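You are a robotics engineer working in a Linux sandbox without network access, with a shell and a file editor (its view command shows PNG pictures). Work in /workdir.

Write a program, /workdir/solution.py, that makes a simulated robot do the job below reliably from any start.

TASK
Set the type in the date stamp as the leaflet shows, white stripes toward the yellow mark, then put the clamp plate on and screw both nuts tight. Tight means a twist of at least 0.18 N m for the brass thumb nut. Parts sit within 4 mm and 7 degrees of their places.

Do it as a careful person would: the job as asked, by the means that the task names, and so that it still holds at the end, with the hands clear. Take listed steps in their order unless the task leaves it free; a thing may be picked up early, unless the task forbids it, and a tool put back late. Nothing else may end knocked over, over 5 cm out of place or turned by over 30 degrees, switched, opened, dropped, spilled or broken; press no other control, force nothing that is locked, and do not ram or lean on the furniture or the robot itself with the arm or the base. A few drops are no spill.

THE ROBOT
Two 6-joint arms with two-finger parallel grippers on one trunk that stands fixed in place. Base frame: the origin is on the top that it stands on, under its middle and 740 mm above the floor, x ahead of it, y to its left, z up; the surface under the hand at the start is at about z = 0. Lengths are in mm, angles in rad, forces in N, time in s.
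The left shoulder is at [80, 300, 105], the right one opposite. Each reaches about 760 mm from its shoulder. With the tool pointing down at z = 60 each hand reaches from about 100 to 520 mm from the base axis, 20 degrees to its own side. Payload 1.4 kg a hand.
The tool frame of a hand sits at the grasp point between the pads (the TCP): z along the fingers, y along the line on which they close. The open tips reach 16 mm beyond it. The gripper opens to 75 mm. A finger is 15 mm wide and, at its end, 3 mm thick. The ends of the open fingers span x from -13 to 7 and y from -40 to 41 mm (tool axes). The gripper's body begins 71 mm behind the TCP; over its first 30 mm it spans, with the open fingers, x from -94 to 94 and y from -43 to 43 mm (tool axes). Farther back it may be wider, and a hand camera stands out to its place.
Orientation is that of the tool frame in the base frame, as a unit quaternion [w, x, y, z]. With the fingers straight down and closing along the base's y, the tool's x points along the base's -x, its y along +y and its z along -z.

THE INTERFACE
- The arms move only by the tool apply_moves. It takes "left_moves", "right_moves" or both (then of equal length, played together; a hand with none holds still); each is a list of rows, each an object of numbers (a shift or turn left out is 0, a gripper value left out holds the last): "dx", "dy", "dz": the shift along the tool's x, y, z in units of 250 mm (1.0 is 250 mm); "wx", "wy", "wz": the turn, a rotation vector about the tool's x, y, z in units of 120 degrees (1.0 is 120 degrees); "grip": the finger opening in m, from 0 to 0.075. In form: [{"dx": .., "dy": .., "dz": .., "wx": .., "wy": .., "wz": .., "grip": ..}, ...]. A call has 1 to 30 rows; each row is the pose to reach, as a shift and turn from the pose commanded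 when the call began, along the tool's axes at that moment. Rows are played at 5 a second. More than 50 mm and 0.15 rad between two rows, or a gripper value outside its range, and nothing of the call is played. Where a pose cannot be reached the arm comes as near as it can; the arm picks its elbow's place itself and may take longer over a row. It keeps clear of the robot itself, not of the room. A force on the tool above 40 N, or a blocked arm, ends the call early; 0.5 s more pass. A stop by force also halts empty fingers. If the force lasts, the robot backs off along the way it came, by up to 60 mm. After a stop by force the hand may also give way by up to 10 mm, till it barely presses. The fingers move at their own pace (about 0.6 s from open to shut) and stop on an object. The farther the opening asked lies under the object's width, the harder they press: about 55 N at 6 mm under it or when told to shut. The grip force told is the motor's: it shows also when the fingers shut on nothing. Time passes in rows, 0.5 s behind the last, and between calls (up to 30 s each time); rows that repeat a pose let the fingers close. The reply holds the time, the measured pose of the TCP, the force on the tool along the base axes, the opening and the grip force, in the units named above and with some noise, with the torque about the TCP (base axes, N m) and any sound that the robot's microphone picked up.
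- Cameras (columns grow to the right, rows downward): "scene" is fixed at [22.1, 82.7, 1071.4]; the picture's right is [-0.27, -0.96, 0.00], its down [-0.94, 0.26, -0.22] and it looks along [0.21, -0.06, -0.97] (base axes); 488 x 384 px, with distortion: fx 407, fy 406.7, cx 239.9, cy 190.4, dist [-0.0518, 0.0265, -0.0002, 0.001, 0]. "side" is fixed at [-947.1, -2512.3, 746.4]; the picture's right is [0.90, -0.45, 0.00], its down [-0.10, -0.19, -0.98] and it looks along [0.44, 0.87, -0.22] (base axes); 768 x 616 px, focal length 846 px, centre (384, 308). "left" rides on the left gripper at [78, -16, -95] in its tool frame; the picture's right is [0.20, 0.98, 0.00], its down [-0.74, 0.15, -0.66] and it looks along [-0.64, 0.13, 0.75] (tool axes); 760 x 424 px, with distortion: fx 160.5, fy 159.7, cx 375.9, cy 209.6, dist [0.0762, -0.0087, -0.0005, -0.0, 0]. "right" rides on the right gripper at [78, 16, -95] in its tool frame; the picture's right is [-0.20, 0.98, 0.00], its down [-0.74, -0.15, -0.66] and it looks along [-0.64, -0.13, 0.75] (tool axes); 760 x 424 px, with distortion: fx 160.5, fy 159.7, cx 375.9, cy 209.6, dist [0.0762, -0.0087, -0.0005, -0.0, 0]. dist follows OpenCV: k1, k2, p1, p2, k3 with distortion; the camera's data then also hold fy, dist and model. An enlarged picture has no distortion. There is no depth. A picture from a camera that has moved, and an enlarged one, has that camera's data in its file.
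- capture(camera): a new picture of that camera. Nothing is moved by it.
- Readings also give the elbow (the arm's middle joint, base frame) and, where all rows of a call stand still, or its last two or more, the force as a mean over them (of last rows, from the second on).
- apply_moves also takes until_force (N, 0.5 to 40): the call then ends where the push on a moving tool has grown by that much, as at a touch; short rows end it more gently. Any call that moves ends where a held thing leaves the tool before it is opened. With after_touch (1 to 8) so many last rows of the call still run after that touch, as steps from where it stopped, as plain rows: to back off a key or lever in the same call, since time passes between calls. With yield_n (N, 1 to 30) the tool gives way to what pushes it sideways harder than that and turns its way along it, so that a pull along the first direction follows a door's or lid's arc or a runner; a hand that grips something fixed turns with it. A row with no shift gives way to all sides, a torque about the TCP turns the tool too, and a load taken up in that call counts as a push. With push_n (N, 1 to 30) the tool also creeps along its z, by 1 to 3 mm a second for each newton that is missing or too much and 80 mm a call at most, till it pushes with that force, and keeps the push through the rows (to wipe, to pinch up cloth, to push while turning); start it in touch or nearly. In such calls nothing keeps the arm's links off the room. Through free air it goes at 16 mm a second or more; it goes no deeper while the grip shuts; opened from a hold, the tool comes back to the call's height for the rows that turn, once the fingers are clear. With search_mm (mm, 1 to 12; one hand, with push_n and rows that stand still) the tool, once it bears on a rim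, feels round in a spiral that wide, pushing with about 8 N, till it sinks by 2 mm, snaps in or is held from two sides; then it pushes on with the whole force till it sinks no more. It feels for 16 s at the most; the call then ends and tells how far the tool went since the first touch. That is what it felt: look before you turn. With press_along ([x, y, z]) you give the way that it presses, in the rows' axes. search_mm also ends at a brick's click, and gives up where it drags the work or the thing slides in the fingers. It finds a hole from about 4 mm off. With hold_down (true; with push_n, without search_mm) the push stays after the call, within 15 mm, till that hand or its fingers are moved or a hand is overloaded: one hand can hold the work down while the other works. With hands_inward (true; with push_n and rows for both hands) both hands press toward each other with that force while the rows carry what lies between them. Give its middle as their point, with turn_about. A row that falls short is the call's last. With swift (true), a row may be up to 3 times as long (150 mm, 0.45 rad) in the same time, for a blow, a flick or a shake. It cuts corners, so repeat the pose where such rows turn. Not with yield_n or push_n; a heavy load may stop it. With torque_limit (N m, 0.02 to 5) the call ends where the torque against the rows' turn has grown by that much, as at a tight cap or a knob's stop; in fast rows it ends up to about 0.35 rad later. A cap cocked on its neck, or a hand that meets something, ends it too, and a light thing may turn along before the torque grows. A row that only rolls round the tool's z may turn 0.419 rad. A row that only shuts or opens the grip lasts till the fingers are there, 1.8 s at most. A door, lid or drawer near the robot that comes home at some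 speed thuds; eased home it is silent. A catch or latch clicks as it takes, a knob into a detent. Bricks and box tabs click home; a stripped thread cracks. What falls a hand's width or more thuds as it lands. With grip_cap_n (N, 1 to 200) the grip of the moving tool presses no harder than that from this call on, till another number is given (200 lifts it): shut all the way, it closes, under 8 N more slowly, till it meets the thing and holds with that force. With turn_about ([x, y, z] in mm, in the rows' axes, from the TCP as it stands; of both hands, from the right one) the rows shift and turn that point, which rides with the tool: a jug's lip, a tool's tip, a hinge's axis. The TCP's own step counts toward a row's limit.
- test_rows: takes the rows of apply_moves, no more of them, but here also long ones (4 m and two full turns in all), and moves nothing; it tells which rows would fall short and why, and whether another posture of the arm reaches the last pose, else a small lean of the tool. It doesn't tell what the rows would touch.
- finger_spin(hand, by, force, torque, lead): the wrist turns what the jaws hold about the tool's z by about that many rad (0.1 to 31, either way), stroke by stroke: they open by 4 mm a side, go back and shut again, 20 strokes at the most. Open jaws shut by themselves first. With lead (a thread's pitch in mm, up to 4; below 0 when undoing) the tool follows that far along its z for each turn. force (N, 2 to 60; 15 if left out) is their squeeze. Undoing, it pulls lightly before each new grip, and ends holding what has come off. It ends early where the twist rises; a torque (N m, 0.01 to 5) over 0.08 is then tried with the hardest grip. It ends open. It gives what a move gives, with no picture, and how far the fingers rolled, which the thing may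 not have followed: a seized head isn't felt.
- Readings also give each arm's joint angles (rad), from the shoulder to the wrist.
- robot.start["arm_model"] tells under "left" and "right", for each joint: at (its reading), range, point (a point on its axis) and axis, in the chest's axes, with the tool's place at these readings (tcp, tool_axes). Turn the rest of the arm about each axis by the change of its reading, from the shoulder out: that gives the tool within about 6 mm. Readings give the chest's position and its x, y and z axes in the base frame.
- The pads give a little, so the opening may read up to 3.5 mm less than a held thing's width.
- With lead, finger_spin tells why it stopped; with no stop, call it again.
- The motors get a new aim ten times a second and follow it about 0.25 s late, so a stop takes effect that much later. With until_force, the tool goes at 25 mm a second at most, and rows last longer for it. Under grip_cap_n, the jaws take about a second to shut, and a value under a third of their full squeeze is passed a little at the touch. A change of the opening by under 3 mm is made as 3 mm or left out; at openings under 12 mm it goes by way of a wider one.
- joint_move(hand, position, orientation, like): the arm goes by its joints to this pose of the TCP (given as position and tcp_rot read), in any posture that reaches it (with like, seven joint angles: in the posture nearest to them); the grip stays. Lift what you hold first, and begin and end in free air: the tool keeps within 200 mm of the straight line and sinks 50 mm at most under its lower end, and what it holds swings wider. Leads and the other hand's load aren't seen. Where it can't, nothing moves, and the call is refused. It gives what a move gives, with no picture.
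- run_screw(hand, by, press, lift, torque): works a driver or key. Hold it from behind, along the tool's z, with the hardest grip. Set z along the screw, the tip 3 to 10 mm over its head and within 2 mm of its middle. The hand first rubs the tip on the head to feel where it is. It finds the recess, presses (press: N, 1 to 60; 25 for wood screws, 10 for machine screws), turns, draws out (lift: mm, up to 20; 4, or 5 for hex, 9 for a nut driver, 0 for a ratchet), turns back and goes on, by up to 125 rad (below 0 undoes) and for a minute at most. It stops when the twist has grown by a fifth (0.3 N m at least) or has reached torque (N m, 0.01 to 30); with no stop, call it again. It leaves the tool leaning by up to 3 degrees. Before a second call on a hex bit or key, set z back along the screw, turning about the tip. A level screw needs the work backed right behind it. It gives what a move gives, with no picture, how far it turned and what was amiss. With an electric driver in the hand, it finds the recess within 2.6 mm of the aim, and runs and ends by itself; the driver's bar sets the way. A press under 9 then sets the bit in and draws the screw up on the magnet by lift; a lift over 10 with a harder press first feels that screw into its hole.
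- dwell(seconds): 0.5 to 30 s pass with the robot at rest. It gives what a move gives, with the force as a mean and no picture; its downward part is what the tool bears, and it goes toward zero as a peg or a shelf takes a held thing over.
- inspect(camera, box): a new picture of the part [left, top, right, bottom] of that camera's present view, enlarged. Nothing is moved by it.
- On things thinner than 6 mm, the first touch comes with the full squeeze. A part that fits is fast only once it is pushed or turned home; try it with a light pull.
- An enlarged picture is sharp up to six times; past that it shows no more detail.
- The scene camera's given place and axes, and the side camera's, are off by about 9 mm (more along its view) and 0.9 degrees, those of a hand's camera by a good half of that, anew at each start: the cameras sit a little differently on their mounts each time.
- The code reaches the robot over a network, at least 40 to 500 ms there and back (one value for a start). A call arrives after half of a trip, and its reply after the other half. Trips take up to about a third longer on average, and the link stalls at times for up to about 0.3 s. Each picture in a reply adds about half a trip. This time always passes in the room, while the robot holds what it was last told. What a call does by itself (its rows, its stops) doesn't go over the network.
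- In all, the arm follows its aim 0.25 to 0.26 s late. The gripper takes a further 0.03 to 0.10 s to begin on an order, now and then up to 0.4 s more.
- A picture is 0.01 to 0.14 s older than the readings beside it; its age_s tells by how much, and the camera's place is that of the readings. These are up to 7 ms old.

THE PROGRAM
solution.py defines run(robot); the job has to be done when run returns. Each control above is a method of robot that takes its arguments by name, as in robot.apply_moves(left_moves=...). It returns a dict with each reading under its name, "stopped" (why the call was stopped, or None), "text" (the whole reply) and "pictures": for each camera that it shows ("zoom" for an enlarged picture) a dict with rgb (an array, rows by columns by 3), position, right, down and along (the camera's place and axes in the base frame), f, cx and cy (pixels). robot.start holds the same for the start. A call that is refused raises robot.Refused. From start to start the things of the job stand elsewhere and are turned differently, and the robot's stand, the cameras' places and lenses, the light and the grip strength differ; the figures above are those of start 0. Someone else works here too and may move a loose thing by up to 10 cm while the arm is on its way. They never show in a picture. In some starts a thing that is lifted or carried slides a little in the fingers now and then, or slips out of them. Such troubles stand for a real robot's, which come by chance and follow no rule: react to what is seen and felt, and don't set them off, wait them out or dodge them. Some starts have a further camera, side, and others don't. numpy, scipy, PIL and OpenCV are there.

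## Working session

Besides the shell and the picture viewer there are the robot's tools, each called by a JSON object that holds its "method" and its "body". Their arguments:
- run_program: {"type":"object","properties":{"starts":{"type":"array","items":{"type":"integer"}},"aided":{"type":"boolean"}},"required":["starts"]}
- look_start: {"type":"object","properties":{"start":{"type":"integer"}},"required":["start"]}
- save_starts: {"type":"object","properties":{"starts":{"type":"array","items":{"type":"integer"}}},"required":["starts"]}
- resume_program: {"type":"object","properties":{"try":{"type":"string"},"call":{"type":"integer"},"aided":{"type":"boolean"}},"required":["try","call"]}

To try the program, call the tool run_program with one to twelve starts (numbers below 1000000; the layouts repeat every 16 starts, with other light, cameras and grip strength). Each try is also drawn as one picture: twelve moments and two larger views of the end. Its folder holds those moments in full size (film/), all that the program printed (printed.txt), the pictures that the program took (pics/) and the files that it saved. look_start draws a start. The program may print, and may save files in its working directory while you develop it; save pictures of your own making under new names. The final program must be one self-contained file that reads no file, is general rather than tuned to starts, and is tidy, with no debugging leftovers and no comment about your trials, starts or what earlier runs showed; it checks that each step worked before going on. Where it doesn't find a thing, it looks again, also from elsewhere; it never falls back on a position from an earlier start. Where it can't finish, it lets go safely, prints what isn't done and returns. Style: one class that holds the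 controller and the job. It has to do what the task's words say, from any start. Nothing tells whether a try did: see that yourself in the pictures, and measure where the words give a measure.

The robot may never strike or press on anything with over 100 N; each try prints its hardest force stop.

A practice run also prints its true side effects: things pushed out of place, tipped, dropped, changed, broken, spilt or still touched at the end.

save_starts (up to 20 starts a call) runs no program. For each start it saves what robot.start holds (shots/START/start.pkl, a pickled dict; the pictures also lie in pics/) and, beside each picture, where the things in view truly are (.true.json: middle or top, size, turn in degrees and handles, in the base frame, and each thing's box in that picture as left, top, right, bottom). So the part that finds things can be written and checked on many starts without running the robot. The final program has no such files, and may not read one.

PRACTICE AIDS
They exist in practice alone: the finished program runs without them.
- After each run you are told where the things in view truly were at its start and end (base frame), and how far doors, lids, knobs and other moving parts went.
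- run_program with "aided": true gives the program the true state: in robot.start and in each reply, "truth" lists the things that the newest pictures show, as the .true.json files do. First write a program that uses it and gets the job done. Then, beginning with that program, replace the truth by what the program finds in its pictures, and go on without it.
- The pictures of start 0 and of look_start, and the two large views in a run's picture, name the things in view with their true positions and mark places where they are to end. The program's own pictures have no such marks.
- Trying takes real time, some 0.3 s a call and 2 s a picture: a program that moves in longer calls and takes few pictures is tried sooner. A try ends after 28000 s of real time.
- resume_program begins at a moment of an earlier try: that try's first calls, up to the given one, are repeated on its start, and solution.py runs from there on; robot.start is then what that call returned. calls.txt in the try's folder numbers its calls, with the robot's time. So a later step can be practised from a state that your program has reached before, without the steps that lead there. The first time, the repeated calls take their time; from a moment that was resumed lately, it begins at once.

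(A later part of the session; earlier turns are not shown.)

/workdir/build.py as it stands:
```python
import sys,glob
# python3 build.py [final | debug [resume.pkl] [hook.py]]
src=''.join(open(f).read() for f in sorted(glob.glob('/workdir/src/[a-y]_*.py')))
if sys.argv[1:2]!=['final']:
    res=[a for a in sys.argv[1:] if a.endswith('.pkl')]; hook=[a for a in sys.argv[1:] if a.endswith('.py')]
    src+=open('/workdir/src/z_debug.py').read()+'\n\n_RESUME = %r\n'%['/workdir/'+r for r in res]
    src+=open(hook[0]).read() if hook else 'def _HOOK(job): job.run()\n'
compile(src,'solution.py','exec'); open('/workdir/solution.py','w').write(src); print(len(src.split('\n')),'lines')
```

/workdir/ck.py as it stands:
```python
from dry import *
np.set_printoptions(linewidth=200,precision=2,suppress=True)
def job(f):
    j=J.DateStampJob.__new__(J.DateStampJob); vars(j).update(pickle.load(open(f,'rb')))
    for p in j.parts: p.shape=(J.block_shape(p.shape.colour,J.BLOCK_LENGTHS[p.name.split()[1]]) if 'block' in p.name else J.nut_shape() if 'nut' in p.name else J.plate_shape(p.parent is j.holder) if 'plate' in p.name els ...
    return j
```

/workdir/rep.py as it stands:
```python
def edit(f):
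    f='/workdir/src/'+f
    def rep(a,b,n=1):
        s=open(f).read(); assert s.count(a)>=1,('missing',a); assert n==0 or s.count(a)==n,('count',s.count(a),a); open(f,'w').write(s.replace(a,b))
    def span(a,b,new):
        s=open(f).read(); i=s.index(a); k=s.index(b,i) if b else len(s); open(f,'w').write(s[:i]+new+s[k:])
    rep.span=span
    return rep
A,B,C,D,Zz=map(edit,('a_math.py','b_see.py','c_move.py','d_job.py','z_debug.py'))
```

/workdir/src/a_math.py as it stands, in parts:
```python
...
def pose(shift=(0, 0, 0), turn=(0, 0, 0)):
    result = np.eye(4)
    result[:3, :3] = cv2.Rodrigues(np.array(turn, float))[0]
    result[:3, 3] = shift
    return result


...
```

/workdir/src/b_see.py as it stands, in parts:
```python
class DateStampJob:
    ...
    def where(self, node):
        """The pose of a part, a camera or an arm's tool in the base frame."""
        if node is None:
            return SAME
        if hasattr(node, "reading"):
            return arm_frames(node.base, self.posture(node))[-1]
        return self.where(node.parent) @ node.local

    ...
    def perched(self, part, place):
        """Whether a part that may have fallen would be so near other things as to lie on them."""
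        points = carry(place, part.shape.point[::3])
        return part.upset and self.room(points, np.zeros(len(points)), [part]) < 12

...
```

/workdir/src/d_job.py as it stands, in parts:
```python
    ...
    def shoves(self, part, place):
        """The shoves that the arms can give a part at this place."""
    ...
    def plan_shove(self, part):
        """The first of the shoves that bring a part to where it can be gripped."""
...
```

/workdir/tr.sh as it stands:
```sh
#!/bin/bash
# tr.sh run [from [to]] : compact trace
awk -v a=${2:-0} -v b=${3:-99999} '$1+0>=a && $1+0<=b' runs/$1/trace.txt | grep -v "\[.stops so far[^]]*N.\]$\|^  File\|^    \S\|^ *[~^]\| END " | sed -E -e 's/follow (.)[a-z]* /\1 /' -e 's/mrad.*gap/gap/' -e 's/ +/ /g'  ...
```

```bash
cd /workdir && sed -n 405,711p src/b_see.py
```

```text
        if part.facing < 0 and part.parent not in self.arms:
            part.facing *= -1
            self.relabel(part, pose(turn=np.pi * Z))

    def remoteness(self, point):
        """How far a point is from the foot of the nearer arm."""
        return min(norm((point - arm.base[:3, 3])[:2]) for arm in self.arms)

    def blobs(self, view, colour):
        """Patches of a colour that are about as large as a block or a nut, and within reach."""
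        mask = tints(view.rgb, view.level)[colour].astype(np.uint8)
        eye = self.where(view.camera)[:3, 3]
        join = 2 * int(1.5 * view.f / norm(eye - self.ground(view, view.size / 2, 12)) + 1) + 1
        mask = cv2.morphologyEx(mask, cv2.MORPH_CLOSE, np.ones((join, join), np.uint8))
        found = []
        for contour in cv2.findContours(mask, cv2.RETR_EXTERNAL, cv2.CHAIN_APPROX_SIMPLE)[0]:
            rim = cv2.convexHull(contour)[:, 0].astype(float)
            middle = (rim.min(0) + rim.max(0)) / 2
            spot = self.ground(view, middle, 12)
            scale = view.f / carry(inv(self.where(view.camera)), [spot])[0, 2]
            area = (cv2.contourArea(contour) + cv2.arcLength(contour, True) / 2) / scale ** 2
            in_reach = self.remoteness(spot) < 830 and spot[0] > -130
            printed = entry(self.fixtures["leaflet"][0], eye, spot[None], -8)[0] < 1
            if 70 < area < 6000 and in_reach and not printed:
                found.append(Record(rim=rim, middle=middle, spot=spot, scale=scale))
        return found

    def perched(self, part, place):
        """Whether a part that may have fallen would be so near other things as to lie on them."""
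        points = carry(place, part.shape.point[::3])
        return part.upset and self.room(points, np.zeros(len(points)), [part]) < 12

    def fallen(self, colour):
        return any(part.upset and part.parent is None and part.shape.colour == colour
                   for part in self.parts)

    def guesses(self, view, blob, parts):
        """Which parts, resting how, would look like the blob: (misfit, part, pose), best first."""
        fan = ring(1, 0)[:, :2]
        extent = (blob.rim @ fan.T).max(0) + 0.5
        to_camera = inv(self.where(view.camera))
        result = []
        for part in parts:
            shape = part.shape
            for (floor, _), rest in itertools.product(PERCHES[:1 + 2 * part.upset], shape.rests):
                places = pose(floor * Z) @ spins(48) @ rest
                height = carry(places[0], [shape.centre])[0, 2]
                places[:, :2, 3] += self.ground(view, blob.middle, height)[:2]
                pixels = self.pixels(view, carry(to_camera @ places, shape.corners))
                excess = extent - (pixels @ fan.T).max(1) - shape.rounding * blob.scale
                shift = excess @ fan * 2 / len(fan)
                excess -= shift @ fan.T
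                excess -= np.clip(excess.mean(1, keepdims=True), -1.5, 1.5)
                misfit = excess.std(1) / blob.scale + abs(excess.mean(1)) / blob.scale / 2
                best = misfit.argmin()
                places[best, :3, 3] += (self.ground(view, blob.middle + shift[best], height)
                                        - self.ground(view, blob.middle, height))
                if floor == 0 or self.perched(part, places[best]):
                    result.append((misfit[best] + 0.8 * (rest[2, 2] < 0.9), part, places[best]))
        return sorted(result, key=lambda guess: guess[0])

    def try_guess(self, part, view, place, error):
        """Fit a part that is supposed to rest at about this place."""
        seen = inv(self.where(view.camera)) @ place
        slope = adjoint(seen) @ self.sensitivity(view.camera)
        axes = np.kron(np.eye(2), place[:3, :3])
        deviations = (PERCH_DOUBT * self.perched(part, place)
                      + (error, error, 0.5, 0.01, 0.01, error / part.shape.radius))
        spread = axes.T @ np.diag(np.square(deviations)) @ axes
        ray = np.r_[unit(inv(seen)[:3, 3]), 0, 0, 0]
        doubt = slope @ self.covariance @ slope.T
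        spread[3:, 3:] += doubt[3:, 3:]
        return self.fit(part, view, seen, spread + 2 * np.outer(ray, ray) * np.trace(doubt[:3, :3]))

    def accept_guess(self, part, view, place, fit):
        """Take over a fit that was made from a guess; a part that has moved begins afresh."""
        seen, _, spread = self.expectation(part, view.camera)
        twin = min(spins(2), key=lambda twin: norm(between(seen, fit.seen @ twin)[3:]))
        if part in self.nuts:
            twin = twin @ pose(turn=between(fit.seen @ twin, seen)[5] * Z)
        fit.seen, turn = fit.seen @ twin, adjoint(twin)
        fit.information, fit.pull = turn @ fit.information @ turn.T, turn @ fit.pull
        offset = between(seen, fit.seen)
        doubt = spread + inv(fit.information + np.diag(np.repeat([0.01, 30], 3)))
        if not part.known or offset @ inv(doubt) @ offset > 25:
            for other in self.loose():
                if norm(self.where(other)[:3, 3] - place[:3, 3]) < 12:
                    other.known = False
            deviations = PERCH_DOUBT * self.perched(part, place) + (40, 40, 0.4, 0.004, 0.004, 0.3)
            self.attach(part, None, place @ twin, deviations)
            part.facing = 0
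        self.absorb(part, view.camera, fit)
        self.read_mark(part, view)

    def loose(self):
        return [part for part in self.parts if part.known and part.parent is None]

    def whole(self, view, blob, colour):
        """Whether a blob is neither cut by the picture's border nor partly covered."""
        rim = blob.rim + 2.5 * blob.scale * unit(blob.rim - blob.middle + 1e-6)
        if (rim < 1).any() or (rim > view.size - 2).any():
            return False
        height = 55 if self.fallen(colour) else 6
        points = np.array([self.ground(view, pixel, height) for pixel in rim])
        eye = self.where(view.camera)[:3, 3]
        covers = [part.shape.solids[0] @ inv(self.where(part))
                  for part in self.parts if part.known and part.shape.colour != colour]
        covered = any((entry(planes, eye, points, -3) < 1).any() for planes in covers)
        margin = 16 if view.name == "scene" else 3
        return not covered and not self.behind_robot(view.camera, points, margin).any()

    def identify(self, view, blob, colour):
        """Make out which part a blob is, and take its pose; gives the part or None."""
        if not self.whole(view, blob, colour):
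            return None
        parts = [part for part in self.parts
                 if part.shape.colour == colour and (part.parent is None or not part.known)]
        if colour == "brass":    # the nuts are alike: it is one that was near, else a missing one
            parts.sort(key=lambda nut: norm(self.middle(nut) - blob.spot) if nut.known else 45)
            del parts[1:]
        trials = []
        for misfit, part, place in self.guesses(view, blob, parts)[:3]:
            fit = self.try_guess(part, view, place, 1.5) if misfit < 2.5 else None
            if self.convincing(fit) and fit.share > 0.55 and fit.support > 0.75:
                unlikely = 0.2 * (place[2, 2] < 0.9 and not part.upset)
                if place[2, 2] < -0.9:    # upside down, a nut shows the same edges and its hub
                    unlikely += -0.15 if part in self.nuts else 0.05
                trials.append((fit.support - 0.1 * misfit - unlikely, part, place, fit))
        if not trials:
            return None
        _, part, place, fit = max(trials, key=lambda trial: trial[0])
        self.accept_guess(part, view, place, fit)
        return part

    def scan(self, view, template, cell, yaws):
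        """The places on the table at which a template of greyness and darkness matches best."""
        xs, ys = np.arange(-400, 1150, cell), np.arange(-950, 1000, cell)
        floor = np.stack(np.meshgrid(xs, ys, [0.0], indexing="ij"), -1)[:, :, 0]
        layers = {}
        for z in sorted({0, *template[:, 2]}):
            points = (floor + z * Z).reshape(-1, 3)
            in_camera = carry(inv(self.where(view.camera)), points)
            pixels = self.pixels(view, in_camera)
            shown = (in_camera[:, 2] > 20) & (pixels > 0).all(1) & (pixels < view.size - 1).all(1)
            shown[shown] = ~self.behind_robot(view.camera, points[shown], 10)
            rgb = np.log(self.sample(view.rgb, pixels.reshape(len(xs), -1, 2)) + 8)
            looks = np.stack([rgb[..., 2] - rgb[..., 0], -rgb.mean(2)], -1)
            shown = shown.reshape(looks.shape[:2])
            if z == 0:
                ahead = norm(floor[..., :2] - (280, 50), axis=2) < 320
                table = np.median(looks[shown & ahead], axis=0)
            looks = np.clip((looks - table - (0.08, 0.45)) / (0.06, 0.25), -1, 1)
            grey, dark = np.moveaxis(looks, -1, 0)
            layers[z] = np.stack([np.minimum(grey, -dark), dark]).astype(np.float32) * shown
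        rim = int(np.ceil(norm(template[:, :2], axis=1).max() / cell))
        total = np.zeros((len(yaws), len(xs) - 2 * rim, len(ys) - 2 * rim), np.float32)
        for sums, yaw in zip(total, yaws):
            cells = np.rint(carry(pose(turn=yaw * Z), template[:, :3])[:, :2] / cell).astype(int)
            for (i, j), (z, *weights) in zip(rim + cells, template[:, 2:]):
                for layer, weight in zip(layers[z], weights):
                    if weight:
                        sums += np.float32(weight) * layer[i:i + sums.shape[0], j:j + sums.shape[1]]
        found, near = [], int(50 / cell)
        for _ in range(4):
            k, i, j = np.unravel_index(total.argmax(), total.shape)
            found.append((total[k, i, j] / abs(template[:, 3:]).sum(),
                          pose((xs[i + rim], ys[j + rim], 0), yaws[k] * Z)))
            total[:, max(i - near, 0):i + near, max(j - near, 0):j + near] = -np.inf
        return found

    def find_leaflet(self, view):
        """Find the leaflet, which stands with its back to a wall; tells how well it matched."""
        yaws = np.radians(np.arange(-210, 31, 3))
        score, place = self.scan(view, leaflet_template(), 10, yaws)[0]
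        if self.leaflet is None or score > self.leaflet.score:
            self.leaflet = Record(score=score, seen=inv(self.where(view.camera)) @ place)
        return self.leaflet.score

    def map_room(self):
        """Fence off the leaflet, the wall behind it, and all that is well aside of the things."""
        place = self.where(self.cameras["scene"]) @ self.leaflet.seen
        self.fixtures["leaflet"] = (solid(LEAFLET) @ inv(place), 12)
        for slant in (-0.05, 0.05):    # the leaflet may stand a little askew
            self.fixtures["wall", slant] = (np.array([[slant, -1, 0, 102]]) @ inv(place), 12)
        things = [carry(self.where(part), part.shape.corners) for part in self.loose()]
        points = np.vstack([carry(place, box((-190, 190), [-100], [0])), [0, 0, 0],
                            *(arm.base[:3, 3] for arm in self.arms), *things])
        self.table = solid(np.vstack([points * (1, 1, 0) + z * Z for z in (-900, 900)]))
        for name, way in (("left side", -place[:3, 0]), ("right side", place[:3, 0])):
            self.fixtures[name] = (np.r_[-way, (points @ way).max() + 150][None], 5)

    def confirm(self, name, part, place):
        """Fit the holder or the plate about where its template matched."""
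        view = self.photo(name, carry(place, part.shape.corners), 25)
        eye = self.where(view.camera)[:3, 3]
        trials = []
        for height, slope in PERCHES:
            guess = pose((eye - place[:3, 3]) * height / eye[2]) @ place @ pose(turn=slope * Y)
            perched = self.perched(part, guess)
            fit = self.try_guess(part, view, guess, 4) if perched or height == 0 else None
            if self.convincing(fit) and fit.share > 0.45 and fit.support > 0.72 + 0.06 * perched:
                trials.append((guess, fit))
        if trials:
            self.accept_guess(part, view, *max(trials, key=lambda trial: trial[1].support))

    def discover(self, name):
        """Take a closer look at all that a camera shows and that isn't accounted for."""
        if not self.holder.known and self.holder.facing:
            self.holder.known = self.follow_holder(name, 5)
        view = self.photo(name)
        for part, weights in ((self.plate, (0, 1)), (self.holder, (1, 0))):
            if not part.known:
                bare = all(other.parent is not part for other in self.parts)
                template = slab_template(part.shape.top, weights, bare)
                for score, place in self.scan(view, template, 5, np.radians(range(0, 180, 4))):
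                    if score > 0.42 and not part.known:
                        self.confirm(name, part, place)
        corners = [(0, 0), (0, 1), (1, 0), (1, 1)] if name == "scene" else []
        for corner in [None, *corners]:
            if all(part.known for part in self.blocks + self.nuts):
                break
            view = view if corner is None else self.photo(name, corner=corner)
            for blob, colour in self.strangers(view):
                if self.whole(view, blob, colour):
                    self.notice(self.photo(name, blob.spot[None], 50))

    def strangers(self, view):
        """The blobs where no part of their colour, nor the yellow mark, is known to be."""
        for colour in SMALL_PART_COLOURS:
            alike = [part for part in self.parts if part.shape.colour == colour]
            alike += [self.holder] * (colour == "brass" and not self.fallen(colour))
            for blob in self.blobs(view, colour):
                eye = self.where(view.camera)[:3, 3]
                bounds = [part.shape.bounds @ inv(self.where(part)) for part in alike if part.known]
                if all(entry(planes, eye, blob.spot[None], 2)[0] == np.inf for planes in bounds):
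                    yield blob, colour

    def notice(self, view):
        """Make out the strangers in a picture."""
        for blob, colour in self.strangers(view):
            self.identify(view, blob, colour)

    def register(self, name):
        """Line a camera up roughly, by the shift that brings most of its blobs onto known parts."""
        view = self.photo(name)
        pairs = [(part, blob) for colour in SMALL_PART_COLOURS for blob in self.blobs(view, colour)
                 for part in self.loose() if part.shape.colour == colour and blob.scale > 0.35
                 and norm((blob.spot - self.where(part)[:3, 3])[:2]) < 75
                 and self.whole(view, blob, colour)]
        if not pairs:
            return
        centres = np.array([self.middle(part) for part, _ in pairs])
        shifts = np.array([self.ground(view, blob.middle, centre[2]) - centre
                           for (_, blob), centre in zip(pairs, centres)])
        slack = 8 + 0.08 * norm(centres[:, None] - centres, axis=2)
        agree = norm(shifts[:, None] - shifts, axis=2) < slack
        for k in np.flatnonzero(agree[np.argmax(agree.sum(1) - norm(shifts, axis=1) / 40)]):
            part, blob = pairs[k]
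            seen, _, spread = self.expectation(part, view.camera)
            centre = carry(seen, [part.shape.centre])[0]
            ray = unit(np.r_[(blob.middle - view.centre) / view.f, 1])
            step = np.r_[seen[:3, :3].T @ (ray * (ray @ centre) - centre), 0, 0, 0]
            across = np.pad(np.eye(3) - np.outer(ray @ seen[:3, :3], ray @ seen[:3, :3]), (0, 3))
            if step @ inv(spread + 16 * np.eye(6)) @ step < 14:
                fit = Record(seen=moved(seen, step), information=across / 16, pull=0)
                self.absorb(part, view.camera, fit)

    def close_up(self, name, part, border=10):
        """A picture enlarged round a part, with a border for the doubt about its place."""
        doubt = np.trace(self.expectation(part, self.cameras[name])[2][:3, :3]) ** 0.5
        return self.photo(name, carry(self.where(part), part.shape.corners), border + 2 * doubt)

    def look(self, name, part):
        """Picture a part and refine its pose; tells whether it was made out."""
        view = self.close_up(name, part)
        colour = part.shape.colour
        if part.parent is None and colour in SMALL_PART_COLOURS:
            for blob in sorted(self.blobs(view, colour),
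                               key=lambda blob: norm(blob.spot - self.where(part)[:3, 3]))[:2]:
                if self.identify(view, blob, colour) is part:
                    return True
        return part.known and self.track(part, view)

    def follow_holder(self, name, shift):
        """Refine the holder's pose, as it may have slid; once the plate is on, that shows it."""
        self.loosen(self.holder, shift * np.array([1, 1, 0, 0, 0, 0.007]))
        shown = self.plate if self.plate.parent is self.holder else self.holder
        return self.track(shown, self.close_up(name, shown))

    def fills(self, block, view):
        """Whether a block's colour shows where it should stand; None if that place is hidden."""
        half = block.shape.corners[:, 0].max() - 2
        points = box(np.linspace(-half, half, 9), (-5, 0, 5), (16, 22, 28))
        points = carry(self.where(block), points)
        pixels = self.pixels(view, carry(inv(self.where(view.camera)), points))
        inside = ((pixels > 0) & (pixels < view.size)).all(1)
        clear = inside & ~self.hidden(block, view.camera, points)
        if clear.sum() < 10:
            return None
        coloured = tints(self.sample(view.rgb, pixels[clear]), view.level)[block.shape.colour]
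        return bool(coloured.mean() > 0.2)

    def find_fingertips(self, arm):
        """The fingertips in a hand's picture show how its camera sits."""
        tips = Record(name="fingertips", parent=arm, local=SAME, state=None,
                      shape=fingertip_shape(arm.gap))
        return self.track(tips, self.close_up(arm.name, tips, 0))
```

```bash
cd /workdir && python3 - <<'E'
from rep import *
D('''        ends, best = [Record(cost=0, place=self.where(part), first=None)], Record(cost=np.inf)
''','''        best = Record(cost=np.inf, first=None)
        ends = [Record(cost=0, place=self.where(part), first=None)]
''')
D('''        if best.cost == np.inf:
            raise RuntimeError(f"no way to handle the {part.name} was found")
        return best.first
''','''        return best.first
''')
D('''        shove, place = self.plan_shove(part), self.where(part)
        arm = shove.arm
''','''        place = self.where(part)
        if self.perched(part, place):    # how it comes to lie can't be foreseen; just get it clear
            shove = min(self.shoves(part, place), default=None, key=lambda shove:
                        shove.cost + 9 * self.perched(part, pose(shove.shift) @ place))
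        else:
            shove = self.plan_shove(part)
        if shove is None:
            raise RuntimeError(f"no way to handle the {part.name} was found")
        arm = shove.arm
''')
D('"""Costs and poses for shut fingers that move a part this way: from behind, or from above."""','"""Costs and poses for shut fingers that move a part this way, from behind or above."""')
E
awk 'length>100 {print FILENAME": "FNR": "length}' src/[a-d]*.py; cat dryall.sh; cat t50.py; grep -n "def room" -A32 src/c_move.py
```

```text
(python3 dry.py 0 1 2 3 4 5 6 7 > d1.txt 2>&1 &  python3 dry.py 8 9 10 11 12 13 14 15 > d2.txt 2>&1; wait); cat d1.txt d2.txt | uniq -c | cut -c5-330
from ck import *
for f in sys.argv[1:]:
    j=job(f); nut=[p for p in j.parts if p.parent is None and p is not j.holder]; nut=max(nut,key=lambda p:min(np.linalg.norm((j.where(p)-a.base)[:2,3]) for a in j.arms))
    print(f,nut.name)
    for k in range(6):
        t=time.time(); m=j.plan(nut)
        if m: print('  grasp',m.arm.name,j.where(nut)[:2,3]); break
        s=j.plan_shove(nut); print('  at',j.where(nut)[:2,3],s.arm.name,'lean %.0f'%np.degrees(np.arccos(-s.tool[2,2])),'z %.0f'%s.tool[2,3],s.shift,'%.1f s'%(time.time()-t))
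        nut.local=J.pose(s.shift*(1-9/np.linalg.norm(s.shift)))@nut.local
16:    def room(self, centres, radii, spare=()):
17-        """How far groups of spheres stay from the fixtures and the parts, beyond the margins."""
18-        obstacles = [(planes, 3) for planes, _ in self.body] + list(self.fixtures.values())
19-        for part in self.parts:
20-            if part.known and part not in spare and part.parent not in self.arms:
21-                to_part = inv(self.where(part))
22-                obstacles += [(planes @ to_part, 2.0) for planes in part.shape.solids]
23-        return outside(obstacles, centres, radii)
24-
25-    def partner(self, arm):
26-        return self.arms[arm is self.arms[0]]
27-
28-    def own_clearance(self, arm, postures, gap, alone=False):
29-        """The room between an arm and the rest of the robot, which judges that by its readings."""
30-        spheres = self.spheres(arm, postures - arm.offset, gap)
31-        hand = stretch(spheres, np.flatnonzero(spheres[1][GRIPPER_PART] > 10))
32-        upper, upper_radii = stretch(spheres, UPPER_PART)
33-        room = np.minimum(apart(*hand, upper, upper_radii + GUARDS),
34-                          apart(*stretch(spheres, WRIST_PART), upper, upper_radii + 20))
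35-        frames = arm_frames(arm.base, postures - arm.offset)
36-        room = np.minimum(room, (inv(frames[0]) @ frames[4])[..., 0, 3] - 60)    # the wrist's lead
37-        other, moving = self.partner(arm), stretch(spheres, MOVING_PART)
38-        others, radii = self.spheres(other, other.reading, other.gap)
39-        guards = np.maximum(np.pad(GUARDS, (len(radii) - len(GUARDS), 0)), 22)
40-        others = stretch((others, radii + guards), FIXED_PART if alone else radii > 10)
41-        room = np.min([room, apart(*moving, *others), outside(self.body, *moving)], 0)
42-        for posture, excess in arm.refusals:
43-            room = room - excess * np.exp(-np.square(postures - posture).sum(-1) / 0.3)
44-        return room
45-
46-    def clearance(self, arm, postures, gap, spare=(), loaded=True, alone=False):
47-        """The room round an arm and its load; `alone` supposes the other arm to make way."""
48-        room = self.own_clearance(arm, postures, gap, alone)
```

```bash
cd /workdir && cp d1.txt d1.old; cp d2.txt d2.old; python3 build.py && bash dryall.sh && python3 t50.py runs/040_start119/ck_391.pkl
```

```text
2302 lines
  1 The type is set and both nuts are tight.
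  1 0 sim 395 cpu 15 17 redday:r24 redday:r0 redmon:l0 redyea:r11 redyea:r0 redwor:l0 blueda:r0 bluemo:r0 blueye:l0 bluewo:r0 clampp:r0 nut1:r0 r27/0 r36/0 nut2:r0 r27/0 r35/0
  1 The type is set and both nuts are tight.
  1 1 sim 367 cpu 15 16 redday:r0 redmon:l0 redyea:r0 redwor:r12 blueda:l0 bluemo:r0 blueye:r0 bluewo:r0 bluewo:r0 clampp:l0 nut1:l0 l27/0 l29/0 nut2:r0 r27/0 r35/0
  1 The type is set and both nuts are tight.
  1 2 sim 356 cpu 13 16 redday:l0 redmon:l0 redyea:l0 redwor:l0 blueda:l42 blueda:l0 bluemo:l0 blueye:l11 bluewo:l0 clampp:l0 nut1:l0 l27/0 l35/0 nut2:l0 l27/0 l35/0
  1 The type is set and both nuts are tight.
  1 3 sim 459 cpu 30 21 redday:l0 redmon:r24 redmon:l0 redyea:l24 redyea:l0 redwor:r42 redwor:l0 blueda:l0 bluemo:r12 bluemo:l0 PUSH:r50 [-14.  70.   0.] blueye:l42 blueye:l0 bluewo:l12 clampp:r20 nut1:r0 r27/0 l35/0 nut2:l0 l27/0 l36/0
  1 Trouble: there is no room to take the red year block.
  1 The type is set and both nuts are tight.
  1 4 sim 377 cpu 16 17 redday:l0 redmon:l12 redyea:l0 redyea:l11 redwor:l24 redwor:l0 blueda:l0 bluemo:l11 blueye:l0 bluewo:l11 clampp:l0 nut1:l0 l27/0 l36/0 nut2:l0 l27/0 l35/0
  1 The type is set and both nuts are tight.
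  1 5 sim 421 cpu 23 18 redday:r0 redmon:l0 redyea:r11 redwor:l0 redwor:l0 blueda:l11 bluemo:r0 blueye:r24 blueye:r0 bluewo:r0 clampp:r0 nut1:l0 l27/0 l36/0 nut2:r34 nut2:r0 r24/0 l29/0
  1 The type is set and both nuts are tight.
  1 6 sim 388 cpu 11 16 redday:l0 redmon:l0 redyea:l24 redyea:l0 redwor:l0 blueda:l0 bluemo:l0 blueye:l0 bluewo:l11 clampp:l0 nut1:l0 l27/0 l35/0 nut2:l0 l27/0 l35/0
  1 The type is set and both nuts are tight.
  1 7 sim 456 cpu 25 21 redday:r0 redmon:l24 redyea:l24 redwor:r42 redwor:r0 blueda:l11 bluemo:r12 bluemo:r11 blueye:l42 blueye:r11 bluewo:r0 clampp:r0 PUSH:l60 [-39. -93.   0.] PUSH:r55 [-14. -70.   0.] nut1:r42 nut1:r0 r27/0 l35/0 nut2:r24 r18/24 r18/24
  1 The type is set and both nuts are tight.
  1 8 sim 436 cpu 19 19 redday:r11 redday:l0 redmon:l0 redyea:l0 redyea:l0 redwor:l0 blueda:l11 bluemo:l0 blueye:l24 blueye:l0 bluewo:l0 bluewo:l0 clampp:l0 nut1:l0 l27/0 l35/0 nut2:l0 l13/0 l31/18
  1 The type is set and both nuts are tight.
  1 9 sim 399 cpu 16 18 redday:l12 redmon:l24 redmon:l0 redyea:r0 redyea:l0 redwor:l0 blueda:l0 bluemo:l11 blueye:l42 blueye:l0 bluewo:l0 clampp:l0 nut1:l0 l27/0 l35/0 nut2:l0 l13/0 l31/18
  1 The type is set and both nuts are tight.
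  1 10 sim 347 cpu 12 16 redday:l0 redmon:l0 redyea:l0 redwor:l11 blueda:l24 blueda:l0 bluemo:l0 blueye:l11 bluewo:l0 clampp:l0 nut1:l0 l27/0 l35/0 nut2:l0 l27/0 l36/0
  1 The type is set and both nuts are tight.
  1 11 sim 405 cpu 14 18 redday:r42 redday:l0 redmon:l0 redyea:r11 redyea:l0 redwor:l0 blueda:l0 bluemo:l0 blueye:l0 bluewo:r0 bluewo:l0 clampp:l0 nut1:l0 l27/0 l35/0 nut2:l0 l27/0 l35/0
  1 The type is set and both nuts are tight.
  1 12 sim 362 cpu 12 15 redday:r11 redmon:r0 redyea:r0 redwor:r0 blueda:l0 bluemo:l0 blueye:l0 bluewo:r0 clampp:l0 nut1:l12 l14/11 l15/11 nut2:r0 r27/0 r36/0
  1 The type is set and both nuts are tight.
  1 13 sim 383 cpu 11 16 redday:l0 redmon:l0 redmon:l0 redyea:l0 redwor:l0 blueda:l0 bluemo:l0 blueye:l0 bluewo:l0 clampp:l0 nut1:l0 l27/0 l35/0 nut2:l11 l27/12 l36/0
  1 The type is set and both nuts are tight.
  1 14 sim 422 cpu 25 18 redday:l24 redday:l0 redmon:l0 redyea:l0 redwor:l12 blueda:l42 blueda:l0 bluemo:r11 bluemo:l0 blueye:l0 bluewo:l0 clampp:l0 nut1:l24 l27/24 l35/0 nut2:l0 l27/0 l35/0
  1 The type is set and both nuts are tight.
  1 15 sim 367 cpu 10 16 redday:l0 redmon:l0 redyea:l0 redwor:l0 blueda:l0 bluemo:l0 blueye:l42 blueye:l0 bluewo:l11 clampp:l0 nut1:l0 l27/0 l36/0 nut2:l0 l27/0 l35/0
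runs/040_start119/ck_391.pkl nut 1
  at [727.56  -7.58] left lean 61 z 13 [-38.27 -92.39   0.  ] 6.3 s
  at [692.73 -91.65] left lean 61 z 13 [-15.31 -36.96   0.  ] 5.1 s
  at [ 680.87 -120.29] right lean 40 z 17 [ 7.8  39.23  0.  ] 5.1 s
  at [686.92 -89.89] left lean 61 z 13 [-22.22 -33.26   0.  ] 4.2 s
  grasp right [ 669.7  -115.67]
```

```bash
cd /workdir && diff <(cut -d' ' -f1,7- d1.old) <(cut -d' ' -f1,7- d1.txt); diff <(cut -d' ' -f1,7- d2.old) <(cut -d' ' -f1,7- d2.txt); python3 build.py debug runs/046_start136/ck_363.pkl runs/046_start130/ck_290.pkl runs/046_start133/ck_309.pkl runs/046_start143/ck_289.pkl hooks/h40.py
```

```text
17c17
< 7 redday:r0 redmon:l24 redyea:l24 redwor:r42 redwor:r0 blueda:l11 bluemo:r12 bluemo:r11 blueye:l42 blueye:r11 bluewo:r0 clampp:r0 PUSH:l60 [-39. -93.   0.] PUSH:r55 [-14. -70.   0.] nut1:r42 nut1:r0 r27/0 l35/0 nut2:r24 r18/23 r18/24
---
> 7 redday:r0 redmon:l24 redyea:l24 redwor:r42 redwor:r0 blueda:l11 bluemo:r12 bluemo:r11 blueye:l42 blueye:r11 bluewo:r0 clampp:r0 PUSH:l60 [-39. -93.   0.] PUSH:r55 [-14. -70.   0.] nut1:r42 nut1:r0 r27/0 l35/0 nut2:r24 r18/24 r18/24
2338 lines
```

{"method": "resume_program", "body": {"try": "046_start130", "call": 290}}

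```text
start 130: the program ran to its end; ended at 582 s after 303 calls; force stops 0; side effects: none; picture: runs/048_start130/film.png
truly, at the start (base frame, mm): type holder middle [317.0, 164.0, 24.0], turned -137.0 degrees; red word block middle [428.0, 401.0, 17.0], turned -67.0 degrees; red day block middle [276.0, -31.0, 17.0], turned 98.0 degrees; red month block middle [245.0, 226.0, 17.0], turned 117.0 degrees; red year block middle [78.0, -110.0, 17.0], turned 161.0 degrees; blue word block middle [157.0, 34.0, 17.0], turned -109.0 degrees; blue day block middle [675.0, 311.0, 17.0], turned -40.0 degrees; blue month block middle [242.0, -106.0, 17.0], turned -16.0 degrees; blue year block middle [549.0, 342.0, 17.0], turned -140.0 degrees; clamp plate middle [405.0, 80.0, 4.0], turned 65.0 degrees; brass thumb nut middle [482.0, 258.0, 7.0], turned 69.0 degrees; brass thumb nut middle [86.0, -37.0, 7.0], turned 28.0 degrees; date stamp leaflet middle [528.0, -63.0, 133.0], turned -133.0 degrees
truly, at the end (base frame, mm): type holder middle [317.0, 164.0, 24.0], turned -137.0 degrees; red word block middle [297.0, 124.0, 37.0], turned -137.0 degrees; red day block middle [321.0, 147.0, 37.0], turned -137.0 degrees; red month block middle [339.0, 163.0, 37.0], turned -137.0 degrees; red year block middle [362.0, 185.0, 37.0], turned -138.0 degrees; blue word block middle [277.0, 147.0, 37.0], turned -137.0 degrees; blue day block middle [301.0, 170.0, 37.0], turned -137.0 degrees; blue month block middle [318.0, 185.0, 37.0], turned -137.0 degrees; blue year block middle [342.0, 207.0, 37.0], turned -137.0 degrees; clamp plate middle [414.0, 223.0, 38.0], turned -123.0 degrees; brass thumb nut middle [482.0, 258.0, 7.0], turned 69.0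 degrees; brass thumb nut middle [86.0, -37.0, 7.0], turned 28.0 degrees; date stamp leaflet middle [528.0, -63.0, 133.0], turned -133.0 degrees
TOOK clamp plate tries 1 14 s
DROP clamp plate [-103.7    7.8   62.     0.     0.     9. ]
 File "solution.py", line 2330, in _HOOK
    if not _take(job, job.plate): return
           ~~~~~^^^^^^^^^^^^^^^^
  File "solution.py", line 2308, in _take
    job.advance(part)
    ~~~~~~~~~~~^^^^^^
  File "solution.py", line 2082, in advance
    self.locate(part)
    ~~~~~~~~~~~^^^^^^
  File "solution.py", line 1572, in locate
    self.search()
    ~~~~~~~~~~~^^
  File "solution.py", line 2231, in f
    r = orig(self, *a, **k)
  File "solution.py", line 1511, in search
    raise LookupError("not found: " + ", ".join(part.name for part in self.missing()))
LookupError: not found: clamp plate

sim 579 s, wall 517 s, 303 calls
```

View /workdir/runs/048_start130/film.png

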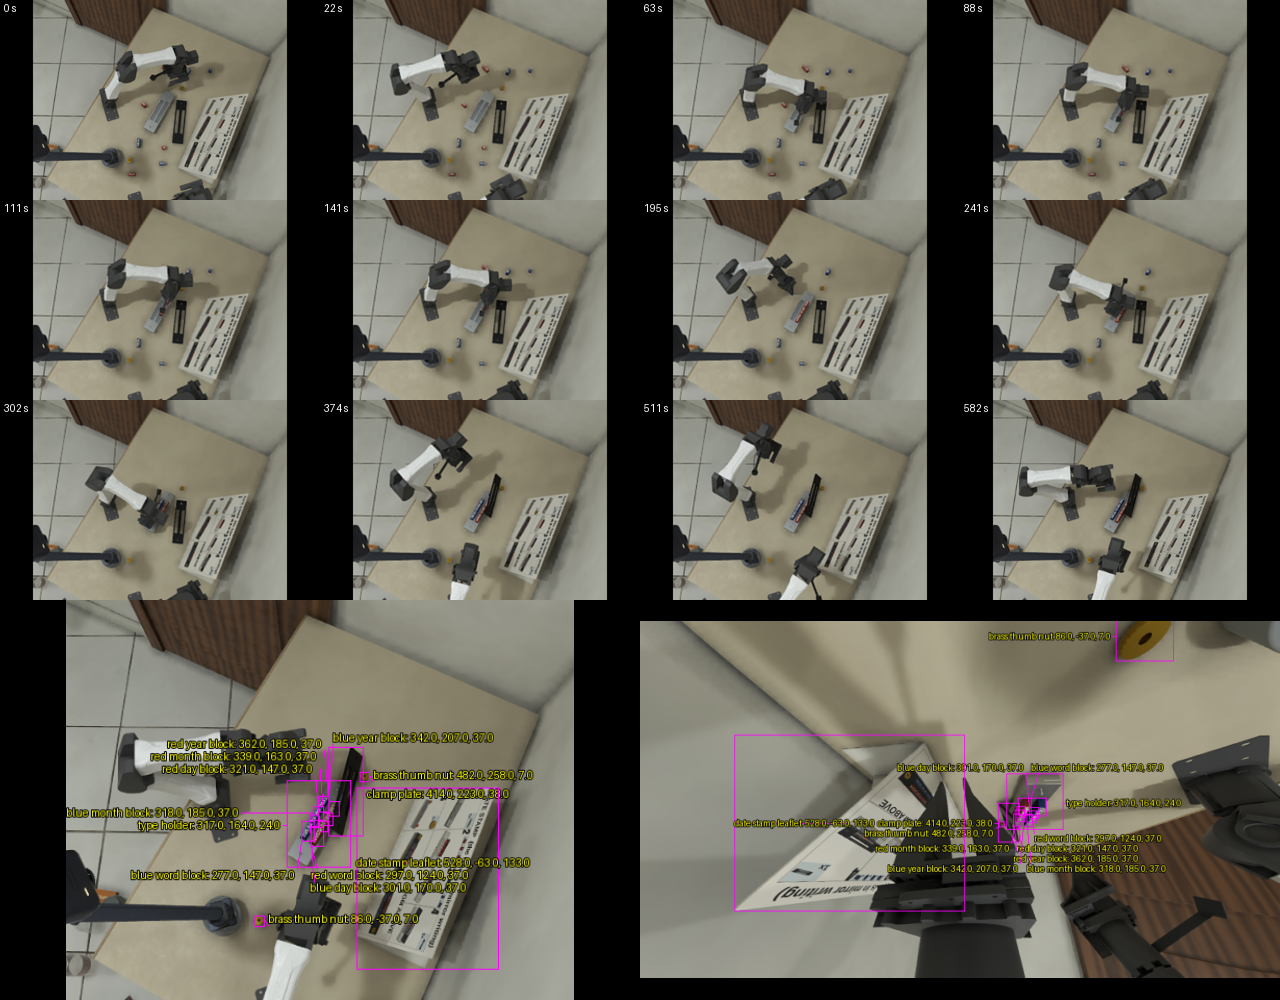

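```bash
cd /workdir && ls runs/048_start130 runs/048_start130/pics | head -80; W=150 ./tr.sh 048_start130 | head -70; cat t54.py
```

```text
runs/048_start130:
calls.txt
film
film.png
log.pkl
pics
printed.txt
solution.py
trace.txt

runs/048_start130/pics:
327_zoom.json
327_zoom.png
332_zoom.json
332_zoom.png
334_zoom.json
334_zoom.png
341_zoom.json
341_zoom.png
347_zoom.json
347_zoom.png
348_zoom.json
348_zoom.png
349_zoom.json
349_zoom.png
350_zoom.json
350_zoom.png
351_zoom.json
351_zoom.png
354_zoom.json
354_zoom.png
355_zoom.json
355_zoom.png
356_zoom.json
356_zoom.png
357_zoom.json
357_zoom.png
358_zoom.json
358_zoom.png
360_zoom.json
360_zoom.png
361_zoom.json
361_zoom.png
363_zoom.json
363_zoom.png
364_zoom.json
364_zoom.png
365_zoom.json
365_zoom.png
366_zoom.json
366_zoom.png
367_zoom.json
367_zoom.png
368_zoom.json
368_zoom.png
369_zoom.json
369_zoom.png
370_zoom.json
370_zoom.png
371_zoom.json
371_zoom.png
372_zoom.json
372_zoom.png
373_zoom.json
373_zoom.png
374_zoom.json
374_zoom.png
375_zoom.json
375_zoom.png
378_zoom.json
378_zoom.png
379_zoom.json
379_zoom.png
380_zoom.json
380_zoom.png
381_zoom.json
381_zoom.png
382_zoom.json
382_zoom.png
383_zoom.json
 0 p0 0.0 RESUMED /workdir/runs/046_start130/ck_290.pkl
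 2 p0 314.6 > recover left
 2 p0 314.6 > recover right
 2 p0 314.6 plan clamp plate ('left', array([ -0. , -0. , 17.5, 0. , 180. , -0. ]), 58)
 2 p0 314.6 > pick clamp plate
 3 p0 319.4 l [399.4 78.6 61. ] err [ 1.7 -1.2 1.4] gap 74.0 F [-0.8, 0.7, -1.5] M -0.09
 4 p1 319.4 fit clamp plate left sup 0.82 share 0.91 surp 1.1 [-2.2 1.7 -0. 0.2 0.1 -0.3]
 4 p1 319.4 look left clamp plate True [397.8 79.9 0.2 0.1 -0.2 65.3] facing 0
 5 p1 320.8 l [397.9 80.6 46.3] err [0.2 0.8 1.6] gap 74.0 F [1.5, 0.5, 2.2] M -0.07
 6 p2 320.8 fit clamp plate left sup 0.79 share 0.90 surp 0.8 [-0.7 0.1 -0.5 0. 0.1 -0. ]
 6 p2 320.8 look left clamp plate True [397.8 79.9 0.2 0. -0.2 65.3] facing 0
 7 p2 322.0 settle left [ 1. -0.4 -0.5] [-0.2 0.1 0.2] lag [ 6. -18. 3. 0. -7. -7.]
 8 p2 323.2 l [397.7 80.2 27.8] err [-0.1 0.3 1.1] gap 74.0 F [0.6, 0.9, 1.1] M 0.04
 9 p2 324.5 l [397.7 80.2 16.3] err [-0. 0.3 0.1] gap 73.8 F [-2.5, 2.6, 1.8] M -0.01
 9 p2 324.5 settle left [ 0.3 -0.2 0.1] [0.1 0.1 0.1] lag [ 4. -11. -7. 8. -6. 7.]
 10 p2 326.1 grip left 0 57.5
 11 p2 327.2 l [394.9 81.8 18.9] err [-2.8 1.9 -5.3] gap 57.5 F [-1.6, 1.4, -4.4] M -0.05
 12 p2 328.6 l [396.5 81.4 50.6] err [-1.2 1.6 -7.6] gap 57.5 F [6.5, -1.2, -3.9] M -0.05
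 13 p3 328.6 fit clamp plate left sup 0.76 share 0.82 surp 0.1 [ 0.3 -0.2 0.1 0.1 -0.1 -0. ]
 13 p3 328.6 hold [ -0.2 0.2 16.1 -0. 179.9 -0.1]
 13 p3 328.6 PRINT TOOK clamp plate tries 1 14 s
 15 p3 337.1 l [388.3 228.2 74.6] err [-2.7 -1.3 -3.6] gap 57.5 F [2.7, -2.2, 0.4] M 0.03
 16 p3 338.2 grip left 75 75.0
 16 p3 338.2 PRINT DROP clamp plate [-103.7 7.8 62. 0. 0. 9. ]
 17 p3 339.6 l [388.1 228. 114.8] err [-0.1 -0.2 0.4] gap 75.0 F [1.2, -0.3, -1.7] M 0.02
 17 p3 339.6 > recover left
 17 p3 339.6 > recover right
 17 p3 339.6 > search
 17 p3 339.6 > discover scene
 19 p5 339.6 fit clamp plate scene sup 0.47 share 0.53 surp 0.8 [-6.4 -2. -1.9 0.4 -0.3 2. ]
 19 p5 339.6 fit clamp plate scene sup 0.87 share 0.35 surp 10.2 [ 0.2 27. -0.3 -10.6 -0.1 1.2]
 19 p5 339.6 fit clamp plate scene sup 0.47 share 0.52 surp 0.4 [-3.4 -0.5 -0.9 0.1 0.4 1.8]
 19 p5 339.6 fit clamp plate scene sup 0.86 share 0.35 surp 9.7 [ 1.2 27.1 -0.3 -9.6 -0.1 1.2]
 19 p5 339.6 fit clamp plate scene sup 0.83 share 0.36 surp 10.1 [ 0.3 27. -0.3 -9.9 0.2 3.3]
 19 p5 339.6 fit clamp plate scene sup 0.89 share 0.35 surp 10.0 [ 0.6 27. -0.3 -10.2 -0.3 -1.1]
 20 p6 339.6 fit clamp plate scene sup 0.51 share 0.62 surp 2.0 [-0.4 3.5 5. -6.6 4.4 1.2]
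 20 p6 339.6 fit clamp plate scene sup 0.50 share 0.62 surp 0.7 [-1.9 3.3 3.3 -0.2 3.8 1.1]
 20 p6 339.6 fit clamp plate scene sup 0.50 share 0.62 surp 0.6 [ 0.1 2.4 -2.3 0.7 4. 1. ]
 20 p6 339.6 fit clamp plate scene sup 0.49 share 0.62 surp 1.3 [-0.7 3.3 4.7 -4.5 3.6 1.4]
 20 p6 339.6 fit clamp plate scene sup 0.46 share 0.62 surp 1.5 [-0.3 2.8 1.9 -1.6 3.9 3.7]
 20 p6 339.6 fit clamp plate scene sup 0.53 share 0.62 surp 1.0 [-2.8 4.1 7.1 -2. 3. -1.2]
 21 p7 339.6 fit clamp plate scene sup 0.54 share 0.62 surp 0.7 [-5.5 -0.5 -1.4 0.2 3.1 1.2]
 21 p7 339.6 fit clamp plate scene sup 0.54 share 0.62 surp 2.6 [ 0.2 -0.8 -5.8 8.6 4.4 0.6]
 21 p7 339.6 fit clamp plate scene sup 0.55 share 0.62 surp 4.4 [ 0.2 -0.8 -6.3 12. 4.3 0.5]
 21 p7 339.6 fit clamp plate scene sup 0.55 share 0.62 surp 0.9 [-3.3 -0.9 -4.7 3. 3.6 1. ]
 21 p7 339.6 fit clamp plate scene sup 0.51 share 0.60 surp 2.6 [ 0.1 -0.6 -5.8 4.6 4.8 3.2]
 21 p7 339.6 fit clamp plate scene sup 0.54 share 0.62 surp 2.4 [-4. -1.3 -8.1 7.4 -0.1 -0.7]
 22 p8 339.6 fit clamp plate scene sup 0.65 share 0.46 surp 8.3 [ 0.6 23.7 -0.4 -10.1 0.2 1.3]
 22 p8 339.6 fit clamp plate scene sup 0.64 share 0.45 surp 8.8 [ 1.9 23.7 -0.5 -10.9 0.2 1.3]
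 22 p8 339.6 fit clamp plate scene sup 0.62 share 0.45 surp 9.0 [ 2.8 23.8 -0.5 -11.3 0.1 1.2]
 22 p8 339.6 fit clamp plate scene sup 0.65 share 0.47 surp 8.6 [ 0.5 23.7 -0.3 -10.6 0.2 1.3]
 22 p8 339.6 fit clamp plate scene sup 0.54 share 0.40 surp 6.7 [ 0.8 24. -3.3 -1.8 1.3 3.3]
 22 p8 339.6 fit clamp plate scene sup 0.59 share 0.38 surp 6.2 [-3.8 23.2 -7.6 -0.9 0.8 -1.1]
 22 p8 339.6 > park left 0
 23 p8 347.0 l [273.2 301. 182. ] err [-0.6 1. 2.4] gap 75.0 F [3.0, 0.9, 3.2] M -0.11
 23 p8 347.0 > park right 0
 24 p8 348.9 r [ 264.7 -238.5 181.4] err [ 0.5 -1.7 1.8] gap 20.2 F [3.0, -1.6, 3.0] M 0.08
 24 p8 348.9 > discover scene
 26 p10 348.9 fit clamp plate scene sup 0.87 share 0.35 surp 9.3 [-0.7 26.8 -1.6 -8.8 0.3 1.1]
 26 p10 348.9 fit clamp plate scene sup 0.47 share 0.52 surp 0.5 [-4.9 -1.1 -1.3 0.2 0.1 1.9]
 26 p10 348.9 fit clamp plate scene sup 0.47 share 0.52 surp 0.4 [-3.3 -0.5 -0.9 0. 0.5 1.8]
 26 p10 348.9 fit clamp plate scene sup 0.47 share 0.52 surp 0.3 [-1.2 -1.2 -0. -0. 0.9 1.7]
 26 p10 348.9 fit clamp plate scene sup 0.47 share 0.51 surp 1.3 [-0. -0.8 0.2 -1.6 2.1 4. ]
 26 p10 348.9 fit clamp plate scene sup 0.47 share 0.52 surp 0.3 [-4.2 -1.2 -2.5 -0.2 -0.6 -0.6]
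 27 p11 348.9 fit clamp plate scene sup 0.51 share 0.61 surp 0.9 [-5.1 3.8 5. 1. 2.3 1.3]
 27 p11 348.9 fit clamp plate scene sup 0.54 share 0.62 surp 0.9 [ 0.2 2.3 -4.5 2.3 4.3 0.8]
 27 p11 348.9 fit clamp plate scene sup 0.54 share 0.62 surp 2.1 [ 0.3 2. -6.7 7. 4.2 0.7]
 27 p11 348.9 fit clamp plate scene sup 0.53 share 0.62 surp 0.8 [-6.2 3.1 1.7 -0.5 3. 1.2]
 27 p11 348.9 fit clamp plate scene sup 0.51 share 0.62 surp 1.6 [ 0.1 2.6 -3.1 -0.5 4.6 3.5]
 27 p11 348.9 fit clamp plate scene sup 0.55 share 0.61 surp 0.9 [-5.7 2.1 -5.5 0.4 2.1 -1.2]
from off import *
J=load('abcd'); inv=np.linalg.inv; Z=J.Z; Y=J.Y; X=J.X
def restore(s):
    st,part,v=pickle.loads(s['blob']); j=J.DateStampJob.__new__(J.DateStampJob); vars(j).update(st)
    rgb=cv2.GaussianBlur(cv2.imread(s['file'])[...,::-1].astype(np.float32),(0,0),0.7)
    return j,part,J.Record(rgb=rgb,**v)
def tg(j,part,view,place,dev):
    seen=inv(j.where(view.camera))@place; slope=J.adjoint(seen)@j.sensitivity(view.camera)
    axes=np.kron(np.eye(2),place[:3,:3]); spread=axes.T@np.diag(np.square(dev))@axes
    ray=np.r_[J.unit(inv(seen)[:3,3]),0,0,0]; doubt=slope@j.covariance@slope.T; spread[3:,3:]+=doubt[3:,3:]
    return j.fit(part,view,seen,spread+2*np.outer(ray,ray)*np.trace(doubt[:3,:3]))
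if __name__=='__main__':
  S=pickle.load(open('snap/guess_046_start136.pkl','rb'))
  for s in S[:int(sys.argv[1])]:
    j,part,view=restore(s); place=s['place']; eye=j.where(view.camera)[:3,3]; res=[]; t0=time.time()
    for h,pitch in ((12,0),(25,-.2),(25,.2),(30,0),(50,0)):
        g=J.pose((eye-place[:3,3])*h/eye[2])@place@J.pose(turn=pitch*Y)
        f=tg(j,part,view,g,(10,10,10,.1,.1,.06))
        if f is not None: res.append((f.support,f.share,f.surprise,h,pitch,j.where(view.camera)@f.seen))
    if not res: continue
    b=max(res,key=lambda r:r[0]); P=b[-1]
    print(s['p'],view.name,'guess',place[:2,3],'flat %.2f'%(s['support'] or 0),'|',' '.join('%.2f'%r[0] for r in res),'| share %.2f surp %.1f'%b[1:3],J.carry(P,[[0,0,4]])[0].round(),'n',P[:3,2],'%.1fs'%(time.time()-t0))
```

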